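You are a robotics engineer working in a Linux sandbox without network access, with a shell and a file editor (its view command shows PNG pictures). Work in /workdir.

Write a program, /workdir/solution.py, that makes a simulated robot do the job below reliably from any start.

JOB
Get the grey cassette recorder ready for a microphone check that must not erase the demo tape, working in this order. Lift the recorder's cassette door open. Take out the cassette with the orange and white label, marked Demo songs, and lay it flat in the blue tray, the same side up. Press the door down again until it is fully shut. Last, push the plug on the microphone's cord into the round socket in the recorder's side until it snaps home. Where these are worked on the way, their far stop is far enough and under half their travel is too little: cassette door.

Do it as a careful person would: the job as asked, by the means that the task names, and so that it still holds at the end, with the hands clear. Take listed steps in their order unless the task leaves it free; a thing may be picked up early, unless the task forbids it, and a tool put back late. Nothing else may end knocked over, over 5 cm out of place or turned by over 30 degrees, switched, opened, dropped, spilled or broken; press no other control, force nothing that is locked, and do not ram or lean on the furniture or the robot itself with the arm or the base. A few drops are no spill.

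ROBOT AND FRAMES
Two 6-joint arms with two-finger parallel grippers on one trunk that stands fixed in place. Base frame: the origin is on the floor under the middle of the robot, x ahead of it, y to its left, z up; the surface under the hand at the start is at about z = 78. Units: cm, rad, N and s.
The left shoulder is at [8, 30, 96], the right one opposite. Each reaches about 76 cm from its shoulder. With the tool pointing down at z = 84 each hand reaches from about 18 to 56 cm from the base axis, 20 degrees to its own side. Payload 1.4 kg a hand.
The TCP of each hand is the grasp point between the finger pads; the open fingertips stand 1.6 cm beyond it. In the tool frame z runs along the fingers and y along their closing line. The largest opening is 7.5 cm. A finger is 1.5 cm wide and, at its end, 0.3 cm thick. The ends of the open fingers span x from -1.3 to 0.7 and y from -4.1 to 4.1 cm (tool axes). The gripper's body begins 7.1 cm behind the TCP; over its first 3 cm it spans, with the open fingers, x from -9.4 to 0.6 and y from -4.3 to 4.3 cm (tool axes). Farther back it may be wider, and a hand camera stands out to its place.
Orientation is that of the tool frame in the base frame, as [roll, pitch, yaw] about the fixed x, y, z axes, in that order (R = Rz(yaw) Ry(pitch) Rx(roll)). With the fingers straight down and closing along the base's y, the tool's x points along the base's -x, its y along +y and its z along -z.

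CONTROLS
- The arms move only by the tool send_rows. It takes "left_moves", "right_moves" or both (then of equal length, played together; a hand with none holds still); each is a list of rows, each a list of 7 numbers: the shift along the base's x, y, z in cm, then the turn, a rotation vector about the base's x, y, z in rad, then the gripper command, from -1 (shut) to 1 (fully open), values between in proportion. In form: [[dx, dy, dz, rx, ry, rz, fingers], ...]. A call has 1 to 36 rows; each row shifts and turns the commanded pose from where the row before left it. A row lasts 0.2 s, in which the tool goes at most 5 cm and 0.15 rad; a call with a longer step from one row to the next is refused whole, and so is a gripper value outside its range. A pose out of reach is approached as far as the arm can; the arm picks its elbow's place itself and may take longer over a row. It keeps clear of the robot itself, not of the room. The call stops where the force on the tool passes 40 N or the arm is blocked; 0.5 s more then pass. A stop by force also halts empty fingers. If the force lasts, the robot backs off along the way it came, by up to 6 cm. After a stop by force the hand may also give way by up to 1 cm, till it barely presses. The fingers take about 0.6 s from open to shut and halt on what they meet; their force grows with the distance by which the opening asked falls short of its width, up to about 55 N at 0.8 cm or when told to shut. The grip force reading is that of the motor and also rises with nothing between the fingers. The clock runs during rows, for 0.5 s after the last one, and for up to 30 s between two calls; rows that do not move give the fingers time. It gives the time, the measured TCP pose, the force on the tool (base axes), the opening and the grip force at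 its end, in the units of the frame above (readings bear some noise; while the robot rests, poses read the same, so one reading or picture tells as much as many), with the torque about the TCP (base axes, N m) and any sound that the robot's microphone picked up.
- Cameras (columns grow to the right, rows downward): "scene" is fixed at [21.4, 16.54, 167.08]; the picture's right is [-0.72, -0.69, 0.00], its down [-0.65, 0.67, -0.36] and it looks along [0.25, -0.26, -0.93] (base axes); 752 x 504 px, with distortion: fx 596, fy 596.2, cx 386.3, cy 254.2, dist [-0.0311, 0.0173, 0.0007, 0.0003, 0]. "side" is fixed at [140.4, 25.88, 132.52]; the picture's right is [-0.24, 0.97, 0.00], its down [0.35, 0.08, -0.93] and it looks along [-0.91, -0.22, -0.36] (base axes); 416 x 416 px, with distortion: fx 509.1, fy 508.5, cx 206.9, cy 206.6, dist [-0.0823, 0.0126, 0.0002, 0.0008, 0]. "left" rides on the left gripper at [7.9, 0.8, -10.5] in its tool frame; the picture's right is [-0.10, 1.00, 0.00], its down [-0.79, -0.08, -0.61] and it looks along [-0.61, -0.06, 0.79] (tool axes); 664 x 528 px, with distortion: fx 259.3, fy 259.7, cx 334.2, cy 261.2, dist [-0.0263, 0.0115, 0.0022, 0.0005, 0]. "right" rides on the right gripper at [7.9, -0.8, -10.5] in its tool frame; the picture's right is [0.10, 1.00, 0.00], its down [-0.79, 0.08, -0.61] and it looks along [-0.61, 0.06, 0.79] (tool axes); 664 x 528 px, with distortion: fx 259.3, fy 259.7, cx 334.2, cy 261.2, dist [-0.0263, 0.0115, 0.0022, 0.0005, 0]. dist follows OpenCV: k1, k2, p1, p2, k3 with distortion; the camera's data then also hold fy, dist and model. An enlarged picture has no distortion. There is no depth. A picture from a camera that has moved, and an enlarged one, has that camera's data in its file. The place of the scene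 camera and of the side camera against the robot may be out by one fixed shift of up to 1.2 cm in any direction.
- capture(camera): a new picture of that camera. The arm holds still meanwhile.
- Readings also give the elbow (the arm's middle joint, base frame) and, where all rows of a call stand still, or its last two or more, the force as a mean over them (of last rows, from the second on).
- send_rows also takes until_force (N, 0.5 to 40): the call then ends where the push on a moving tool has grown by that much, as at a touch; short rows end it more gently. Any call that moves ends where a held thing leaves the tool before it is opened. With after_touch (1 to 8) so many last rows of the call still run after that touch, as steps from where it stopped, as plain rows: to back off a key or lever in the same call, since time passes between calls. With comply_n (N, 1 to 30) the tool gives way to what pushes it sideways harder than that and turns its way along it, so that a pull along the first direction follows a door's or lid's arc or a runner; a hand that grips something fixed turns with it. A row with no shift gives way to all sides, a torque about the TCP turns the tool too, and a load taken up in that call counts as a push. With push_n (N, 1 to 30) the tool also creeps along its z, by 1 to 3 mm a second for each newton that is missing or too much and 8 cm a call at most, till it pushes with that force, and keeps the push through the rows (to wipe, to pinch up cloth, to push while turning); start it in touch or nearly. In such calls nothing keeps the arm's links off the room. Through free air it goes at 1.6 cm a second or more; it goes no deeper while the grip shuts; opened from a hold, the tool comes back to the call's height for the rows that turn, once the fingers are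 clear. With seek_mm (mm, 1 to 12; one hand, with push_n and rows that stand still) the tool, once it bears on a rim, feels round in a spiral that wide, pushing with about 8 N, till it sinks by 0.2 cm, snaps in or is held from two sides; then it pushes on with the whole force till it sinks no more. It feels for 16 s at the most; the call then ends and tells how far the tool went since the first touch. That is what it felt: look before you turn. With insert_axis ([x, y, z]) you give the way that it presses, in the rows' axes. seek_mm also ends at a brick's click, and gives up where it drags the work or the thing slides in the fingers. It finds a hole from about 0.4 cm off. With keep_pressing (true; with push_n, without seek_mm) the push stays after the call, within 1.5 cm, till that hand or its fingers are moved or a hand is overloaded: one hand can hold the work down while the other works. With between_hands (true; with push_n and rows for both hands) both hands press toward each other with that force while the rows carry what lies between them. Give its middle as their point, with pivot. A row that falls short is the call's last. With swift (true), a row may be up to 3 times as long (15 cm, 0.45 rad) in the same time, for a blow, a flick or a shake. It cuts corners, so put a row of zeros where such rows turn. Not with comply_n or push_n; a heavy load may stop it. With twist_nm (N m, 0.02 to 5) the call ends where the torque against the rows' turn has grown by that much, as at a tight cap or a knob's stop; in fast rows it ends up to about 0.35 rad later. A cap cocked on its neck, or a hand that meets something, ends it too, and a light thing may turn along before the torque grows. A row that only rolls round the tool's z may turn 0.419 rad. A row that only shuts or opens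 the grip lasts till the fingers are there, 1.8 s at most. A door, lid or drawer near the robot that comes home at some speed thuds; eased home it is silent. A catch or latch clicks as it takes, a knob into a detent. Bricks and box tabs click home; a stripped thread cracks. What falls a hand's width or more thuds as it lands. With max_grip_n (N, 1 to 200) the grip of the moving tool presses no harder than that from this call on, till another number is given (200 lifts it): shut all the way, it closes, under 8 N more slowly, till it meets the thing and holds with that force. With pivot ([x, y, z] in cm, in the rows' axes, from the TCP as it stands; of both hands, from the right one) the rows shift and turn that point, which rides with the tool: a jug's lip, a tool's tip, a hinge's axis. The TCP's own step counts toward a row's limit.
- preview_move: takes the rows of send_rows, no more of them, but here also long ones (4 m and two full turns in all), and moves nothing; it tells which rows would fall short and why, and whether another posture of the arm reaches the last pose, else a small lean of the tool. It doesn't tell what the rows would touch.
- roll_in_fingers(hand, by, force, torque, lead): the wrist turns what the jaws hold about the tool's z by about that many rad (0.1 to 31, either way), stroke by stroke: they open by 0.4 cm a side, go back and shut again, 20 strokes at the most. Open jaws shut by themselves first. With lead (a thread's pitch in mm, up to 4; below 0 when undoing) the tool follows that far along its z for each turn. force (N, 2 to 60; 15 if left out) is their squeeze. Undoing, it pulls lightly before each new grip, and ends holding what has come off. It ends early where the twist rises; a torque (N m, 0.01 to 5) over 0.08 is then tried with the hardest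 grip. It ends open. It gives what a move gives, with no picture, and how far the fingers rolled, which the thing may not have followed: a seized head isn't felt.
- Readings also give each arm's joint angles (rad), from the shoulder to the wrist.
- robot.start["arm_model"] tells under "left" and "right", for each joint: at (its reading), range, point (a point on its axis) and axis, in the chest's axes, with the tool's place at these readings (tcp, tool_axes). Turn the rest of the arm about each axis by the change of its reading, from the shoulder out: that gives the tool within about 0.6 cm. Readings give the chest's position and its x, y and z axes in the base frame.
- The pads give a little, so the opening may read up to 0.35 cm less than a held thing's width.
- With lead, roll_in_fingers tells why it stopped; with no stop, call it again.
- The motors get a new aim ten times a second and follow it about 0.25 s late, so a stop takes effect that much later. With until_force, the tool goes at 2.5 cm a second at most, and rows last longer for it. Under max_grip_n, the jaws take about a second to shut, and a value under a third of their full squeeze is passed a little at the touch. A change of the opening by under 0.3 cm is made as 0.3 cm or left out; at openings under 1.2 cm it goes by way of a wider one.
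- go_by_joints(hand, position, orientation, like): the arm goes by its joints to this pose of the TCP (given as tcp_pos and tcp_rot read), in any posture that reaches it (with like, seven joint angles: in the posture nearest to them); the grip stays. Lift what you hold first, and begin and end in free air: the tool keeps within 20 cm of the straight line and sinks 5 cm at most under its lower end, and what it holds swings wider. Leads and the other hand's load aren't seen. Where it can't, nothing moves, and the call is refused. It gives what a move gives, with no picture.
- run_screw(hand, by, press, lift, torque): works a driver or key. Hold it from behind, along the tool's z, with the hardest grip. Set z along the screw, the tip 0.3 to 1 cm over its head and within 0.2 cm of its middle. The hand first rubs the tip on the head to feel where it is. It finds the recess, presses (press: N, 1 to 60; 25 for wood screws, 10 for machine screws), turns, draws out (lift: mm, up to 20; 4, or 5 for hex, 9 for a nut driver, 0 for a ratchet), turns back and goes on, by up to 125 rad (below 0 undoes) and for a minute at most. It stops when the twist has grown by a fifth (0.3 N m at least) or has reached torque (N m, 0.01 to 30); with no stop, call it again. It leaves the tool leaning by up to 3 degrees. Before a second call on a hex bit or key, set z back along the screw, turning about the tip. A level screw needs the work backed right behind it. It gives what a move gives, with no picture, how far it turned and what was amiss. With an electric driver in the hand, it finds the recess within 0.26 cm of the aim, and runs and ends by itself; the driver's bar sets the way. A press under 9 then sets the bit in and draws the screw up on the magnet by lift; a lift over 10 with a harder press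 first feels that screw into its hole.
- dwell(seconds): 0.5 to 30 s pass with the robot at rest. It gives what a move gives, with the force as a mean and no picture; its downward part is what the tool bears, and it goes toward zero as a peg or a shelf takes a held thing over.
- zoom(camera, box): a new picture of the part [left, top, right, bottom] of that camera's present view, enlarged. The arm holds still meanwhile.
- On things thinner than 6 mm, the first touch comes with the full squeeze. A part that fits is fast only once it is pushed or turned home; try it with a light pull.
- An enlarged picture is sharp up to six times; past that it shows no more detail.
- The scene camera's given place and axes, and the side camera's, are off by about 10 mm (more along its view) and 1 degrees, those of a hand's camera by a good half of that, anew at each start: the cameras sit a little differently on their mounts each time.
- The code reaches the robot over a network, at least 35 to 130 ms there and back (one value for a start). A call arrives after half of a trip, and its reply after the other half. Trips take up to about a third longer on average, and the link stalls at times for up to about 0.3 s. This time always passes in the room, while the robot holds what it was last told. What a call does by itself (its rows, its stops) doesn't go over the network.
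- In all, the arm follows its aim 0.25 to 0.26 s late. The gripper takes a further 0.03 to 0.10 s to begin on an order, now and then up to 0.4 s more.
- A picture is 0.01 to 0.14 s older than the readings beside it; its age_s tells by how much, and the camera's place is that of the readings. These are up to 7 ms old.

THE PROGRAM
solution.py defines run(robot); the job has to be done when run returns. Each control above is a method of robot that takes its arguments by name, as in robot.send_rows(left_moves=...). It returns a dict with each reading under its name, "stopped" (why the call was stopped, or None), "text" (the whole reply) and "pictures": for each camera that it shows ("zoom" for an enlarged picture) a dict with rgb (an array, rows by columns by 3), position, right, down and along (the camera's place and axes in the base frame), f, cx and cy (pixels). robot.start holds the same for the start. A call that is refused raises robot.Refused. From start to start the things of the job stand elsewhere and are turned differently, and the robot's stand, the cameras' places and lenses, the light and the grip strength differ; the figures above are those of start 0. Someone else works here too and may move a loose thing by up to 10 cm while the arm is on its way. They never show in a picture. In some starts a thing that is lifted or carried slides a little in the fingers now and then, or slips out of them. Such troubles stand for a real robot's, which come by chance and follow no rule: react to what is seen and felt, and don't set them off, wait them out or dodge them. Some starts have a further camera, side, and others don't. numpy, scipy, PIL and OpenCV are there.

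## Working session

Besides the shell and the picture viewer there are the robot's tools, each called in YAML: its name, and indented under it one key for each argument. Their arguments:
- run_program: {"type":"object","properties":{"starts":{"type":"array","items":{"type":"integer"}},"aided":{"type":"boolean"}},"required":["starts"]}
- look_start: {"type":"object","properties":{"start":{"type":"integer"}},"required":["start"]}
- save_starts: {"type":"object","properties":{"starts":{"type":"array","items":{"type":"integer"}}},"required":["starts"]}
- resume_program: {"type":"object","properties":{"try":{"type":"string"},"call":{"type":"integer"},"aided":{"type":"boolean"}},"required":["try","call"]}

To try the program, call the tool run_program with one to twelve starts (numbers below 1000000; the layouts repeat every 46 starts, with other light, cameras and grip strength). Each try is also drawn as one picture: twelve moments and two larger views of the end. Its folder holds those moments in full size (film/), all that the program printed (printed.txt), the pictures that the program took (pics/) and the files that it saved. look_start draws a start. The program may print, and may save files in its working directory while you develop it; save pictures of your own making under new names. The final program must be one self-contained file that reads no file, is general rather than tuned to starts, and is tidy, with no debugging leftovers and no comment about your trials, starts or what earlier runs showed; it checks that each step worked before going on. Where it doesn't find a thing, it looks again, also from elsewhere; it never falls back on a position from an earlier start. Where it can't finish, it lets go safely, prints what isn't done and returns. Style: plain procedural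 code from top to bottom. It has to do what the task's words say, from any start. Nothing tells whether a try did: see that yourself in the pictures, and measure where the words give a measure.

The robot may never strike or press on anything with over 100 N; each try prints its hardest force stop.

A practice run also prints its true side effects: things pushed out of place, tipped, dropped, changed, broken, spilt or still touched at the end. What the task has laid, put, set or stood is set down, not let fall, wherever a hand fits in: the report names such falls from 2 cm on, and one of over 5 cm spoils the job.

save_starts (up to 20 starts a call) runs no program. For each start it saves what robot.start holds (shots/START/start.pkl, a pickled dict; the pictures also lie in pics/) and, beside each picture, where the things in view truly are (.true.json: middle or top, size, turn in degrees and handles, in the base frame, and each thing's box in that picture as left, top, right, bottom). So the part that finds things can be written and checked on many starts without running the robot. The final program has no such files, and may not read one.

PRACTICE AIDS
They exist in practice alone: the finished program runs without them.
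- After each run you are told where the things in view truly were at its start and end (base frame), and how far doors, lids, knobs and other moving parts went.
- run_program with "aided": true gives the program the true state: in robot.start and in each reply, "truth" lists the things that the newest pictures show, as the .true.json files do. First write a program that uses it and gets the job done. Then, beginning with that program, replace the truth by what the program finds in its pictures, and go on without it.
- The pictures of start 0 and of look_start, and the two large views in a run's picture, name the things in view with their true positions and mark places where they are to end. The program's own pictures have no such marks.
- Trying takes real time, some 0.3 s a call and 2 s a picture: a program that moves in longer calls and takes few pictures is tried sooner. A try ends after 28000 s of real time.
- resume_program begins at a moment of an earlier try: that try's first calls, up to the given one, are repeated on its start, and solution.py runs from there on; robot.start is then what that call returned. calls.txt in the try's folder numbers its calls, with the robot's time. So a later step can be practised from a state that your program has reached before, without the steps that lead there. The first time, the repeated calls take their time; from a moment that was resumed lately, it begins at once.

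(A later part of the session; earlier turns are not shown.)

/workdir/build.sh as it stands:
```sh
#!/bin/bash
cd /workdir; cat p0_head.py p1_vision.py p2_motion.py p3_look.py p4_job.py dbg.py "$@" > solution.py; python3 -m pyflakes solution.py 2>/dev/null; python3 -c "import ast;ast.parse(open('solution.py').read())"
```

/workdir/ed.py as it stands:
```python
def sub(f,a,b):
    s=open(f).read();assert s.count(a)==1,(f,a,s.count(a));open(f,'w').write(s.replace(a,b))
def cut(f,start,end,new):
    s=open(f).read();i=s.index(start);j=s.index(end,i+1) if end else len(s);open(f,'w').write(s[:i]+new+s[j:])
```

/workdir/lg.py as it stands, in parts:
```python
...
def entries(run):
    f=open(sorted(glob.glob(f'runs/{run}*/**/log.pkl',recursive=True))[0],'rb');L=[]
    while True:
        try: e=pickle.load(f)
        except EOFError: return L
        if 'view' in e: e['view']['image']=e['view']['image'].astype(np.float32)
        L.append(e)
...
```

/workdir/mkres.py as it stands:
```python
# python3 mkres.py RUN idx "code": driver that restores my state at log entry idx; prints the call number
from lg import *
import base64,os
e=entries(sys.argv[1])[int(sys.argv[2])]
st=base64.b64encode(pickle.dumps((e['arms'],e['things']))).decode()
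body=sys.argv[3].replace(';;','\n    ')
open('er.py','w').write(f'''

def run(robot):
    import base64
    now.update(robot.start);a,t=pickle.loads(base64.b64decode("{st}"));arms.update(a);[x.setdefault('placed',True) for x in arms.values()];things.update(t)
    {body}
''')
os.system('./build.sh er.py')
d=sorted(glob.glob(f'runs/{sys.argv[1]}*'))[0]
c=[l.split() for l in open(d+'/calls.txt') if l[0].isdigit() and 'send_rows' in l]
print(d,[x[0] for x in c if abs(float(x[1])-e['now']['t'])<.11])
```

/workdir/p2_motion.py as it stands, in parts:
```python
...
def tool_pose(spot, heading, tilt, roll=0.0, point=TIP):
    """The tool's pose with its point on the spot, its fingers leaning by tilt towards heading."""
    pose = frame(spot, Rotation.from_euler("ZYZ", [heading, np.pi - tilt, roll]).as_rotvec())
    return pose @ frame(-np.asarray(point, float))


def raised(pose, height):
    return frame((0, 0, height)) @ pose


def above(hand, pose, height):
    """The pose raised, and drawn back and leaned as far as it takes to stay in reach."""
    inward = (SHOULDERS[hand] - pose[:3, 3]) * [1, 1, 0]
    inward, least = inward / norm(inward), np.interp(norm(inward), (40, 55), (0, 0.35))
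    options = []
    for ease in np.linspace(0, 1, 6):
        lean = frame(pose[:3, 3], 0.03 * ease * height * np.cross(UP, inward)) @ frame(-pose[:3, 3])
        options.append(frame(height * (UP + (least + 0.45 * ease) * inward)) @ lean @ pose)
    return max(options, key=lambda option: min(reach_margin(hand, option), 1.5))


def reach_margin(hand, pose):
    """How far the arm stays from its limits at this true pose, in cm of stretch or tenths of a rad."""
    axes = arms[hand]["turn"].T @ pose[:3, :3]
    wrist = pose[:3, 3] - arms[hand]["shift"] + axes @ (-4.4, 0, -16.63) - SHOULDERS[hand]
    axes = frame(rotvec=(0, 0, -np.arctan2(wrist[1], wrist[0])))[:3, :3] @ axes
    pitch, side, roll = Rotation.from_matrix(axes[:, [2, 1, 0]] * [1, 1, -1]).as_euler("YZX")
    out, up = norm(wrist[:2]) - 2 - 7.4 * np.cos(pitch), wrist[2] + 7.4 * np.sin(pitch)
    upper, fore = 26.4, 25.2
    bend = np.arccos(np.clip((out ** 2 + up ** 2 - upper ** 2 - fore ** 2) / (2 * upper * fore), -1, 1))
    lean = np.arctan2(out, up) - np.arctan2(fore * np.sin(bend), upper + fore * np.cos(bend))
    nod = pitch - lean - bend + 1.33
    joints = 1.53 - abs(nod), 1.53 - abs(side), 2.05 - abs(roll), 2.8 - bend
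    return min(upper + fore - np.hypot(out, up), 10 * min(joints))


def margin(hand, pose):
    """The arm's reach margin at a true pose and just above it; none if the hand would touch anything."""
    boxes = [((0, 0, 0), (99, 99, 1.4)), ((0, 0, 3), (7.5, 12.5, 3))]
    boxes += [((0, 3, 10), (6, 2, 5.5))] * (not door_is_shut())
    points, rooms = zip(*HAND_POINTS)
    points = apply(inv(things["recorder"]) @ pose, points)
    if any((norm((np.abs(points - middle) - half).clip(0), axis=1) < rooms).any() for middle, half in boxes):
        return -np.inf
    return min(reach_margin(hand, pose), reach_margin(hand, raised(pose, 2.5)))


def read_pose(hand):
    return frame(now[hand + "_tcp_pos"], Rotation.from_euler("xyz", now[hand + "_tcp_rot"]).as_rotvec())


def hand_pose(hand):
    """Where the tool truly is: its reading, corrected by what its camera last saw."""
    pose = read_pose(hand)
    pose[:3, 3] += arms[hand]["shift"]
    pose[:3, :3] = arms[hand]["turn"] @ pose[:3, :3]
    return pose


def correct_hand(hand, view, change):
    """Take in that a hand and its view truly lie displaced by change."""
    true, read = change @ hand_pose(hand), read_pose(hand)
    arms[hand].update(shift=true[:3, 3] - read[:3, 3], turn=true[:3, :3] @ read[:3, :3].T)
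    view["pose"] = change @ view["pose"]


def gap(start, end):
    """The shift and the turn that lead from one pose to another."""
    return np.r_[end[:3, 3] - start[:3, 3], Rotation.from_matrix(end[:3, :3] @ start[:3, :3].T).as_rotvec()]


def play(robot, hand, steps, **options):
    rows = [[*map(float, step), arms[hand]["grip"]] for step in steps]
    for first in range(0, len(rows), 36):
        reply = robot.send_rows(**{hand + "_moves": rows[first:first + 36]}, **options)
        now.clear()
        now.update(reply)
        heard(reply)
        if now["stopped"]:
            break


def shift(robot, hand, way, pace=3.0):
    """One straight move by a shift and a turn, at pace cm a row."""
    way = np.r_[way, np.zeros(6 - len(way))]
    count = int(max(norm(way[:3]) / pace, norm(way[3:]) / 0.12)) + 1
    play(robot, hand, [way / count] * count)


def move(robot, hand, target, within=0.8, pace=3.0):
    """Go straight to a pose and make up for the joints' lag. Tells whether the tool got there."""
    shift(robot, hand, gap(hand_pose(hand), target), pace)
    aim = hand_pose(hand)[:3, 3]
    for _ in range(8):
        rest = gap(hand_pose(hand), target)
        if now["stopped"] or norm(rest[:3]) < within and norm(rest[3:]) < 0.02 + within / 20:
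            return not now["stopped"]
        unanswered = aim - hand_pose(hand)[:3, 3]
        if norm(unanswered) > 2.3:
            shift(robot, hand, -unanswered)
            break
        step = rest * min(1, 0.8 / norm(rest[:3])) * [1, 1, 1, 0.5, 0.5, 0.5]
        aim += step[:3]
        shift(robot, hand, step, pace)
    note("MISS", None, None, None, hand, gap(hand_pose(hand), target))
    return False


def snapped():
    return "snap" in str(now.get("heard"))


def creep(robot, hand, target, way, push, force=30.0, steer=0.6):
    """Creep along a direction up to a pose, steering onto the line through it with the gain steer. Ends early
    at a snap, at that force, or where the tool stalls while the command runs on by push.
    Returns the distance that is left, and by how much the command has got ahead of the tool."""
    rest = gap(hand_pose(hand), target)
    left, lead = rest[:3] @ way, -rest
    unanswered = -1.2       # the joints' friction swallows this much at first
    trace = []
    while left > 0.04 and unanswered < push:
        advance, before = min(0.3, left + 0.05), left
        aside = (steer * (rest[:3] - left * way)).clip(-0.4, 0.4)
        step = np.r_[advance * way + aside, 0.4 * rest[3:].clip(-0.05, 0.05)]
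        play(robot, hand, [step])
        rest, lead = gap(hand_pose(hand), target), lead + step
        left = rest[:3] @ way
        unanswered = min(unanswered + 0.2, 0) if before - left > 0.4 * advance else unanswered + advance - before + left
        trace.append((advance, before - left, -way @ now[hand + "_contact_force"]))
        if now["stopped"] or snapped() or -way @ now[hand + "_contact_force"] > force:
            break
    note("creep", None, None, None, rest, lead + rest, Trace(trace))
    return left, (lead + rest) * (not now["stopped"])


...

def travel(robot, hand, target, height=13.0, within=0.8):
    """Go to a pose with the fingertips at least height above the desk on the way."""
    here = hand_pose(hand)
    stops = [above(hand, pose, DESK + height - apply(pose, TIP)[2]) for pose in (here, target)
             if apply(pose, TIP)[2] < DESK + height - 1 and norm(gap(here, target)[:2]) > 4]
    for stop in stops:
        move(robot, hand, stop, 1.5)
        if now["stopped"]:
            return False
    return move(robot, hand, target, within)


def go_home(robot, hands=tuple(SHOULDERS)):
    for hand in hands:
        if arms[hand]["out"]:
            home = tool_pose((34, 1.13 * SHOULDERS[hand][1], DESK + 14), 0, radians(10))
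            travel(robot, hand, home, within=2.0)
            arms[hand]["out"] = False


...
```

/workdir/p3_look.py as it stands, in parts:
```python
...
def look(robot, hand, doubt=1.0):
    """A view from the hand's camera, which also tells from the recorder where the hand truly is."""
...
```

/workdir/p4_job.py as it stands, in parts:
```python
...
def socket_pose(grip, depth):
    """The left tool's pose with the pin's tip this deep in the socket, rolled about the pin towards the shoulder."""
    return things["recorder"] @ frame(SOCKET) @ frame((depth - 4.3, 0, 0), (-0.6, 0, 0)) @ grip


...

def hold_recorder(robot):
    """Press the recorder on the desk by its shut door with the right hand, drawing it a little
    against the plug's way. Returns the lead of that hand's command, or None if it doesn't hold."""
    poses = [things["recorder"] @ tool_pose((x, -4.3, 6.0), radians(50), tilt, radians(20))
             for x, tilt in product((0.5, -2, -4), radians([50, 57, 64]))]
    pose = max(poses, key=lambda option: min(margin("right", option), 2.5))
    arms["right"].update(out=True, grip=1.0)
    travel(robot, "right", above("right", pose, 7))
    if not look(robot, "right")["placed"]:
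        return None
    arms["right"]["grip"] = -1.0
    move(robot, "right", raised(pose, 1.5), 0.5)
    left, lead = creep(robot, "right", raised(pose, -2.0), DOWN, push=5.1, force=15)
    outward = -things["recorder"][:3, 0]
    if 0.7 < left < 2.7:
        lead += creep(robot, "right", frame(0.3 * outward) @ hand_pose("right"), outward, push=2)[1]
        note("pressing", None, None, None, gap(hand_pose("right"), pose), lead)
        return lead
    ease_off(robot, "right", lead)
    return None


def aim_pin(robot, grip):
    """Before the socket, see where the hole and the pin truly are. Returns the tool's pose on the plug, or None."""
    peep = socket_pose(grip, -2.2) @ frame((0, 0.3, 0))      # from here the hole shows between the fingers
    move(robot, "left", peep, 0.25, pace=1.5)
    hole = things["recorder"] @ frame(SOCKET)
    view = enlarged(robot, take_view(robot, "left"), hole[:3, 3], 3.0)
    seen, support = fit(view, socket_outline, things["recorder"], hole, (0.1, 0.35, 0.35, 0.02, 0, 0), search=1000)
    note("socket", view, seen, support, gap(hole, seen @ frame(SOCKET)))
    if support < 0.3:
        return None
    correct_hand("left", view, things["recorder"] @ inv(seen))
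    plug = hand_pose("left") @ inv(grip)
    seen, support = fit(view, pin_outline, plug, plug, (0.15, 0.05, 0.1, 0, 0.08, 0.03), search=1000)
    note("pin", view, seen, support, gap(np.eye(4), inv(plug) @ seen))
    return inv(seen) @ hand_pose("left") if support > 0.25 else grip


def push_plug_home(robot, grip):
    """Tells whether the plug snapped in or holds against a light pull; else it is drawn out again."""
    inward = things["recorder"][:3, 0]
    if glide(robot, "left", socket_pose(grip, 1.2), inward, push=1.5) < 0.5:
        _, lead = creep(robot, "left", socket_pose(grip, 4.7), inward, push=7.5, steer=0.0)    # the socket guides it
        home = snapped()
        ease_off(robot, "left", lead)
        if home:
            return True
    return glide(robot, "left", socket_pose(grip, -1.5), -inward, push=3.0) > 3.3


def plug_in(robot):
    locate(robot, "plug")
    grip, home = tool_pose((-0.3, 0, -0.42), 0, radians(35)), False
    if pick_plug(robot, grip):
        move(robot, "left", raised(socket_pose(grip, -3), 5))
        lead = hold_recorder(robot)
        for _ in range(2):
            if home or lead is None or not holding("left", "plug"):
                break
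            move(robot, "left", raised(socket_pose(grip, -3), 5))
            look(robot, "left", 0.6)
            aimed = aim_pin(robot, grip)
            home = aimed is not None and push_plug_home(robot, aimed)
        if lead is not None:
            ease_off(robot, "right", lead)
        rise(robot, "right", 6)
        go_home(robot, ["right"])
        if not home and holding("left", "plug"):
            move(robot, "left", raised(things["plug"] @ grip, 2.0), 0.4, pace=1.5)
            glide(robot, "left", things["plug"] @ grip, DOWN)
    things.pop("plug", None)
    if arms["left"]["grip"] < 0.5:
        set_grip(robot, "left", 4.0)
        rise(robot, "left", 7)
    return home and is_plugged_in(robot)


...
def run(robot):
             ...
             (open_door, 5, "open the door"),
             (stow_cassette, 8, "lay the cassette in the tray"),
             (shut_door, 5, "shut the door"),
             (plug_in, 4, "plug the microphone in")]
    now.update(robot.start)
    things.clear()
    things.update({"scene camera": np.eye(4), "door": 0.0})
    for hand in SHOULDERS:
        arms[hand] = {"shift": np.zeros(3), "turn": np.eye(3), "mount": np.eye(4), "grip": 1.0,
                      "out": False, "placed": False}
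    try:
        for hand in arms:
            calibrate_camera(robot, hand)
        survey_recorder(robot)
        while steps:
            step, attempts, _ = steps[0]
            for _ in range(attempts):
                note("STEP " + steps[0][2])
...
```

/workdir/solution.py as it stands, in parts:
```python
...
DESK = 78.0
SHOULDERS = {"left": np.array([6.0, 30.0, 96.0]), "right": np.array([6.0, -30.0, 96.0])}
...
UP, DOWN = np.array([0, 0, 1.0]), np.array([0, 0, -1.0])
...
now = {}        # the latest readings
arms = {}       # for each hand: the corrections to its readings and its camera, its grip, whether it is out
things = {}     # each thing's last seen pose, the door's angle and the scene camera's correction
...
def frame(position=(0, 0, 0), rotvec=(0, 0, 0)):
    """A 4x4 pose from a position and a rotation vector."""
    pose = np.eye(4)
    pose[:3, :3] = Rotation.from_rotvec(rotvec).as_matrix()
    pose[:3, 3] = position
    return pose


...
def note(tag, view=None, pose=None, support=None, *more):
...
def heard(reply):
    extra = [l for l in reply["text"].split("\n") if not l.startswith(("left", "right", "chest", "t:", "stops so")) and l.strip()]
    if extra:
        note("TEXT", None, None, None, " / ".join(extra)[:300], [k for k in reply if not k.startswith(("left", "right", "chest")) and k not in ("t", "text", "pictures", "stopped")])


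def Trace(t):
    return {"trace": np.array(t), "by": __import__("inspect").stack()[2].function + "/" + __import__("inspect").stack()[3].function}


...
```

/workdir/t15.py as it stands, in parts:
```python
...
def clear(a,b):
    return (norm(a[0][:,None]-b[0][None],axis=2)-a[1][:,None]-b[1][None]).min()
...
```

```bash
cd /workdir
python3 - <<'E'
from ed import *
cut('p2_motion.py','def reach_margin(','def margin(','''def leeway(hand, pose):
    """How far the arm is from full stretch (cm) and its joints from their limits (tenths of a rad) at a true pose."""
    axes = arms[hand]["turn"].T @ pose[:3, :3]
    wrist = pose[:3, 3] - arms[hand]["shift"] + axes @ (-4.4, 0, -16.63) - SHOULDERS[hand]
    axes = frame(rotvec=(0, 0, -np.arctan2(wrist[1], wrist[0])))[:3, :3] @ axes
    pitch, side, roll = Rotation.from_matrix(axes[:, [2, 1, 0]] * [1, 1, -1]).as_euler("YZX")
    out, up = norm(wrist[:2]) - 2 - 7.4 * np.cos(pitch), wrist[2] + 7.4 * np.sin(pitch)
    upper, fore = 26.4, 25.2
    bend = np.arccos(np.clip((out ** 2 + up ** 2 - upper ** 2 - fore ** 2) / (2 * upper * fore), -1, 1))
    lean = np.arctan2(out, up) - np.arctan2(fore * np.sin(bend), upper + fore * np.cos(bend))
    nod = pitch - lean - bend + 1.33
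    joints = 1.53 - abs(nod), 1.53 - abs(side), 2.05 - abs(roll), 2.8 - bend, lean - 0.04
    return upper + fore - np.hypot(out, up), 10 * min(joints)


def reach_margin(hand, pose):
    return min(leeway(hand, pose))


''')
cut('p2_motion.py','def hand_pose(','def correct_hand(','''def corrected(hand, pose):
    """A pose of the arm's own reckoning, corrected by what the hand's camera last saw."""
    true = frame(pose[:3, 3] + arms[hand]["shift"])
    true[:3, :3] = arms[hand]["turn"] @ pose[:3, :3]
    return true


def hand_pose(hand):
    return corrected(hand, read_pose(hand))


''')
cut('p2_motion.py','def play(','def shift(','''def lead(hand):
    """By how much the command is ahead of the tool, for the joints' friction or what the tool presses on."""
    return gap(read_pose(hand), arms[hand]["command"])


def play(robot, hand, steps, **options):
    """Send steps to the arm, each held back as far as it would take the command to the arm's full stretch."""
    arm, rows = arms[hand], []
    for step in steps:
        command = frame(arm["command"][:3, 3] + step[:3], step[3:]) @ frame(-arm["command"][:3, 3]) @ arm["command"]
        command[:3, 3] += max(0.45 - leeway(hand, corrected(hand, command))[0], 0) * inward(hand, command)
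        rows.append([*map(float, gap(arm["command"], command)), arm["grip"]])
        arm["command"] = command
    for first in range(0, len(rows), 36):
        reply = robot.send_rows(**{hand + "_moves": rows[first:first + 36]}, **options)
        now.clear()
        now.update(reply)
        heard(reply)
        if now["stopped"]:
            arm["command"] = read_pose(hand)
            break


''')
cut('p2_motion.py','def above(','def leeway(','''def inward(hand, pose):
    """The level direction from a pose to the hand's shoulder."""
    way = (SHOULDERS[hand] - pose[:3, 3]) * [1, 1, 0]
    return way / norm(way)


def above(hand, pose, height):
    """The pose raised, and drawn back and leaned as far as it takes to stay in reach."""
    back, least = inward(hand, pose), np.interp(norm(gap(frame(SHOULDERS[hand]), pose)[:2]), (40, 55), (0, 0.35))
    options = []
    for ease in np.linspace(0, 1, 6):
        lean = frame(pose[:3, 3], 0.03 * ease * height * np.cross(UP, back)) @ frame(-pose[:3, 3])
        options.append(frame(height * (UP + (least + 0.45 * ease) * back)) @ lean @ pose)
    return max(options, key=lambda option: min(reach_margin(hand, option), 2.0))


''')
sub('p2_motion.py','''    shift(robot, hand, gap(hand_pose(hand), target), pace)
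    aim =''','''    far = norm(gap(hand_pose(hand), target)[:3]) > 8
    shift(robot, hand, gap(corrected(hand, arms[hand]["command"]) if far else hand_pose(hand), target), pace)
    aim =''')
cut('p2_motion.py','def creep(','def travel(','''def creep(robot, hand, target, way, push, force=30.0, aside=None):
    """Creep along a direction up to a pose, steering onto the line through it, or else pressing aside by so
    much a step. Ends early at a snap, at that force, or where the tool stalls while the command runs on by
    push. Returns the distance that is left."""
    rest = gap(hand_pose(hand), target)
    left = rest[:3] @ way
    unanswered = -1.2       # the joints' friction swallows this much at first
    trace = []
    while left > 0.04 and unanswered < push:
        advance, before = min(0.3, left + 0.05), left
        steer = (0.6 * (rest[:3] - left * way)).clip(-0.4, 0.4) if aside is None else aside
        play(robot, hand, [np.r_[advance * way + steer, 0.4 * rest[3:].clip(-0.05, 0.05)]])
        rest = gap(hand_pose(hand), target)
        left = rest[:3] @ way
        unanswered = min(unanswered + 0.2, 0) if before - left > 0.4 * advance else unanswered + advance - before + left
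        trace.append((advance, before - left, -way @ now[hand + "_contact_force"]))
        if now["stopped"] or snapped() or -way @ now[hand + "_contact_force"] > force:
            break
    note("creep", None, None, None, rest, lead(hand), Trace(trace))
    return left


def ease_off(robot, hand):
    """Take back most of the command's lead, so that the tool stays in place but no longer presses."""
    ahead = lead(hand)
    if norm(ahead[:3]) > 1.2:
        shift(robot, hand, -ahead * (1 - 0.8 / norm(ahead[:3])), pace=1.0)


def glide(robot, hand, target, way, push=2.0):
    """Creep up to a pose or a light touch. Returns the distance that is left."""
    left = creep(robot, hand, target, way, push)
    if left > 0.04:
        ease_off(robot, hand)
    return left


''')
sub('p2_motion.py','tool_pose((34, 1.13 * SHOULDERS[hand][1], DESK + 14), 0, radians(10))','tool_pose((36, 1.15 * SHOULDERS[hand][1], DESK + 13), 0, 0)')
cut('p4_job.py','def hold_recorder(','def aim_pin(','''def hold_recorder(robot):
    """Press the recorder on the desk by its shut door with the right hand. Tells whether it does."""
    poses = [things["recorder"] @ tool_pose((x, -4.3, 6.0), radians(50), tilt, radians(20))
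             for x, tilt in product((0.5, -2, -4), radians([50, 57, 64]))]
    pose = max(poses, key=lambda option: min(margin("right", option), 2.5))
    arms["right"].update(out=True, grip=1.0)
    travel(robot, "right", above("right", pose, 7))
    if not look(robot, "right")["placed"]:
        return False
    arms["right"]["grip"] = -1.0
    for push in (5.5, 4.3, 3.0):       # an arm that leads too far counts as blocked and stops pressing
        move(robot, "right", raised(pose, 1.5), 0.5)
        left = creep(robot, "right", raised(pose, -2.0), DOWN, push, force=15)
        if not now["stopped"]:
            break
    note("pressing", None, None, None, gap(hand_pose("right"), pose), lead("right"))
    return 0.7 < left < 2.7 and not now["stopped"]


''')
cut('p4_job.py','def push_plug_home(','def plug_in(','''def push_plug_home(robot, grip):
    """Tells whether the plug snapped in or holds against a light pull; else it is drawn out again.
    The firm push is aimed down and towards the recorder's middle, so that the recorder doesn't slew."""
    way, aside = things["recorder"][:3, 0], things["recorder"][:3, :3] @ (0, 0.15, -0.06)
    if glide(robot, "left", socket_pose(grip, 1.2), way, push=1.5) < 0.5:
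        creep(robot, "left", socket_pose(grip, 2.5), way, push=0.3, aside=0)
        creep(robot, "left", socket_pose(grip, 4.7), way, push=6.0, aside=aside)
        home = snapped()
        ease_off(robot, "left")
        if home:
            return True
    return glide(robot, "left", socket_pose(grip, -1.5), -way, push=3.0) > 3.3


''')
sub('p4_job.py','''        lead = hold_recorder(robot)
''','''        held = hold_recorder(robot)
''')
sub('p4_job.py','if home or lead is None or not','if home or not held or not')
sub('p4_job.py','''        if lead is not None:
            ease_off(robot, "right", lead)
''','''        ease_off(robot, "right")
''')
sub('p4_job.py','''"grip": 1.0,
                      "out": False,''','''"grip": 1.0,
                      "command": read_pose(hand), "out": False,''')
sub('mkres.py',"[x.setdefault('placed',True) for x in arms.values()]","[x.setdefault('command',read_pose(k)) for k,x in arms.items()]")
E
./build.sh; cat > t24.py <<'E'
from lg import *
import solution as S
L=entries('028_start18')
for i in (10,11,15):
    e=L[i];n=e['now'];S.arms.update(e['arms']);S.now.update(n)
    for h in S.arms: print(h,n[h+'_joint angles'][1],np.round(S.leeway(h,S.hand_pose(h)),2))
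for h in S.arms: print(S.leeway(h,S.tool_pose((36,1.15*S.SHOULDERS[h][1],91),0,0)))
E
python3 t24.py; grep -n "inward" p4_job.py p3_look.py
```

```text
left 0.009 [17.58 -0.31]
right 0.012 [18.11 -0.27]
left 0.986 [2.09 2.79]
right 0.012 [18.12 -0.28]
left 0.009 [16.8  -0.32]
right 0.611 [12.61  5.72]
(np.float64(13.275254704222924), np.float64(2.164011456683358))
(np.float64(12.592108676045378), np.float64(2.4821417211795707))
```

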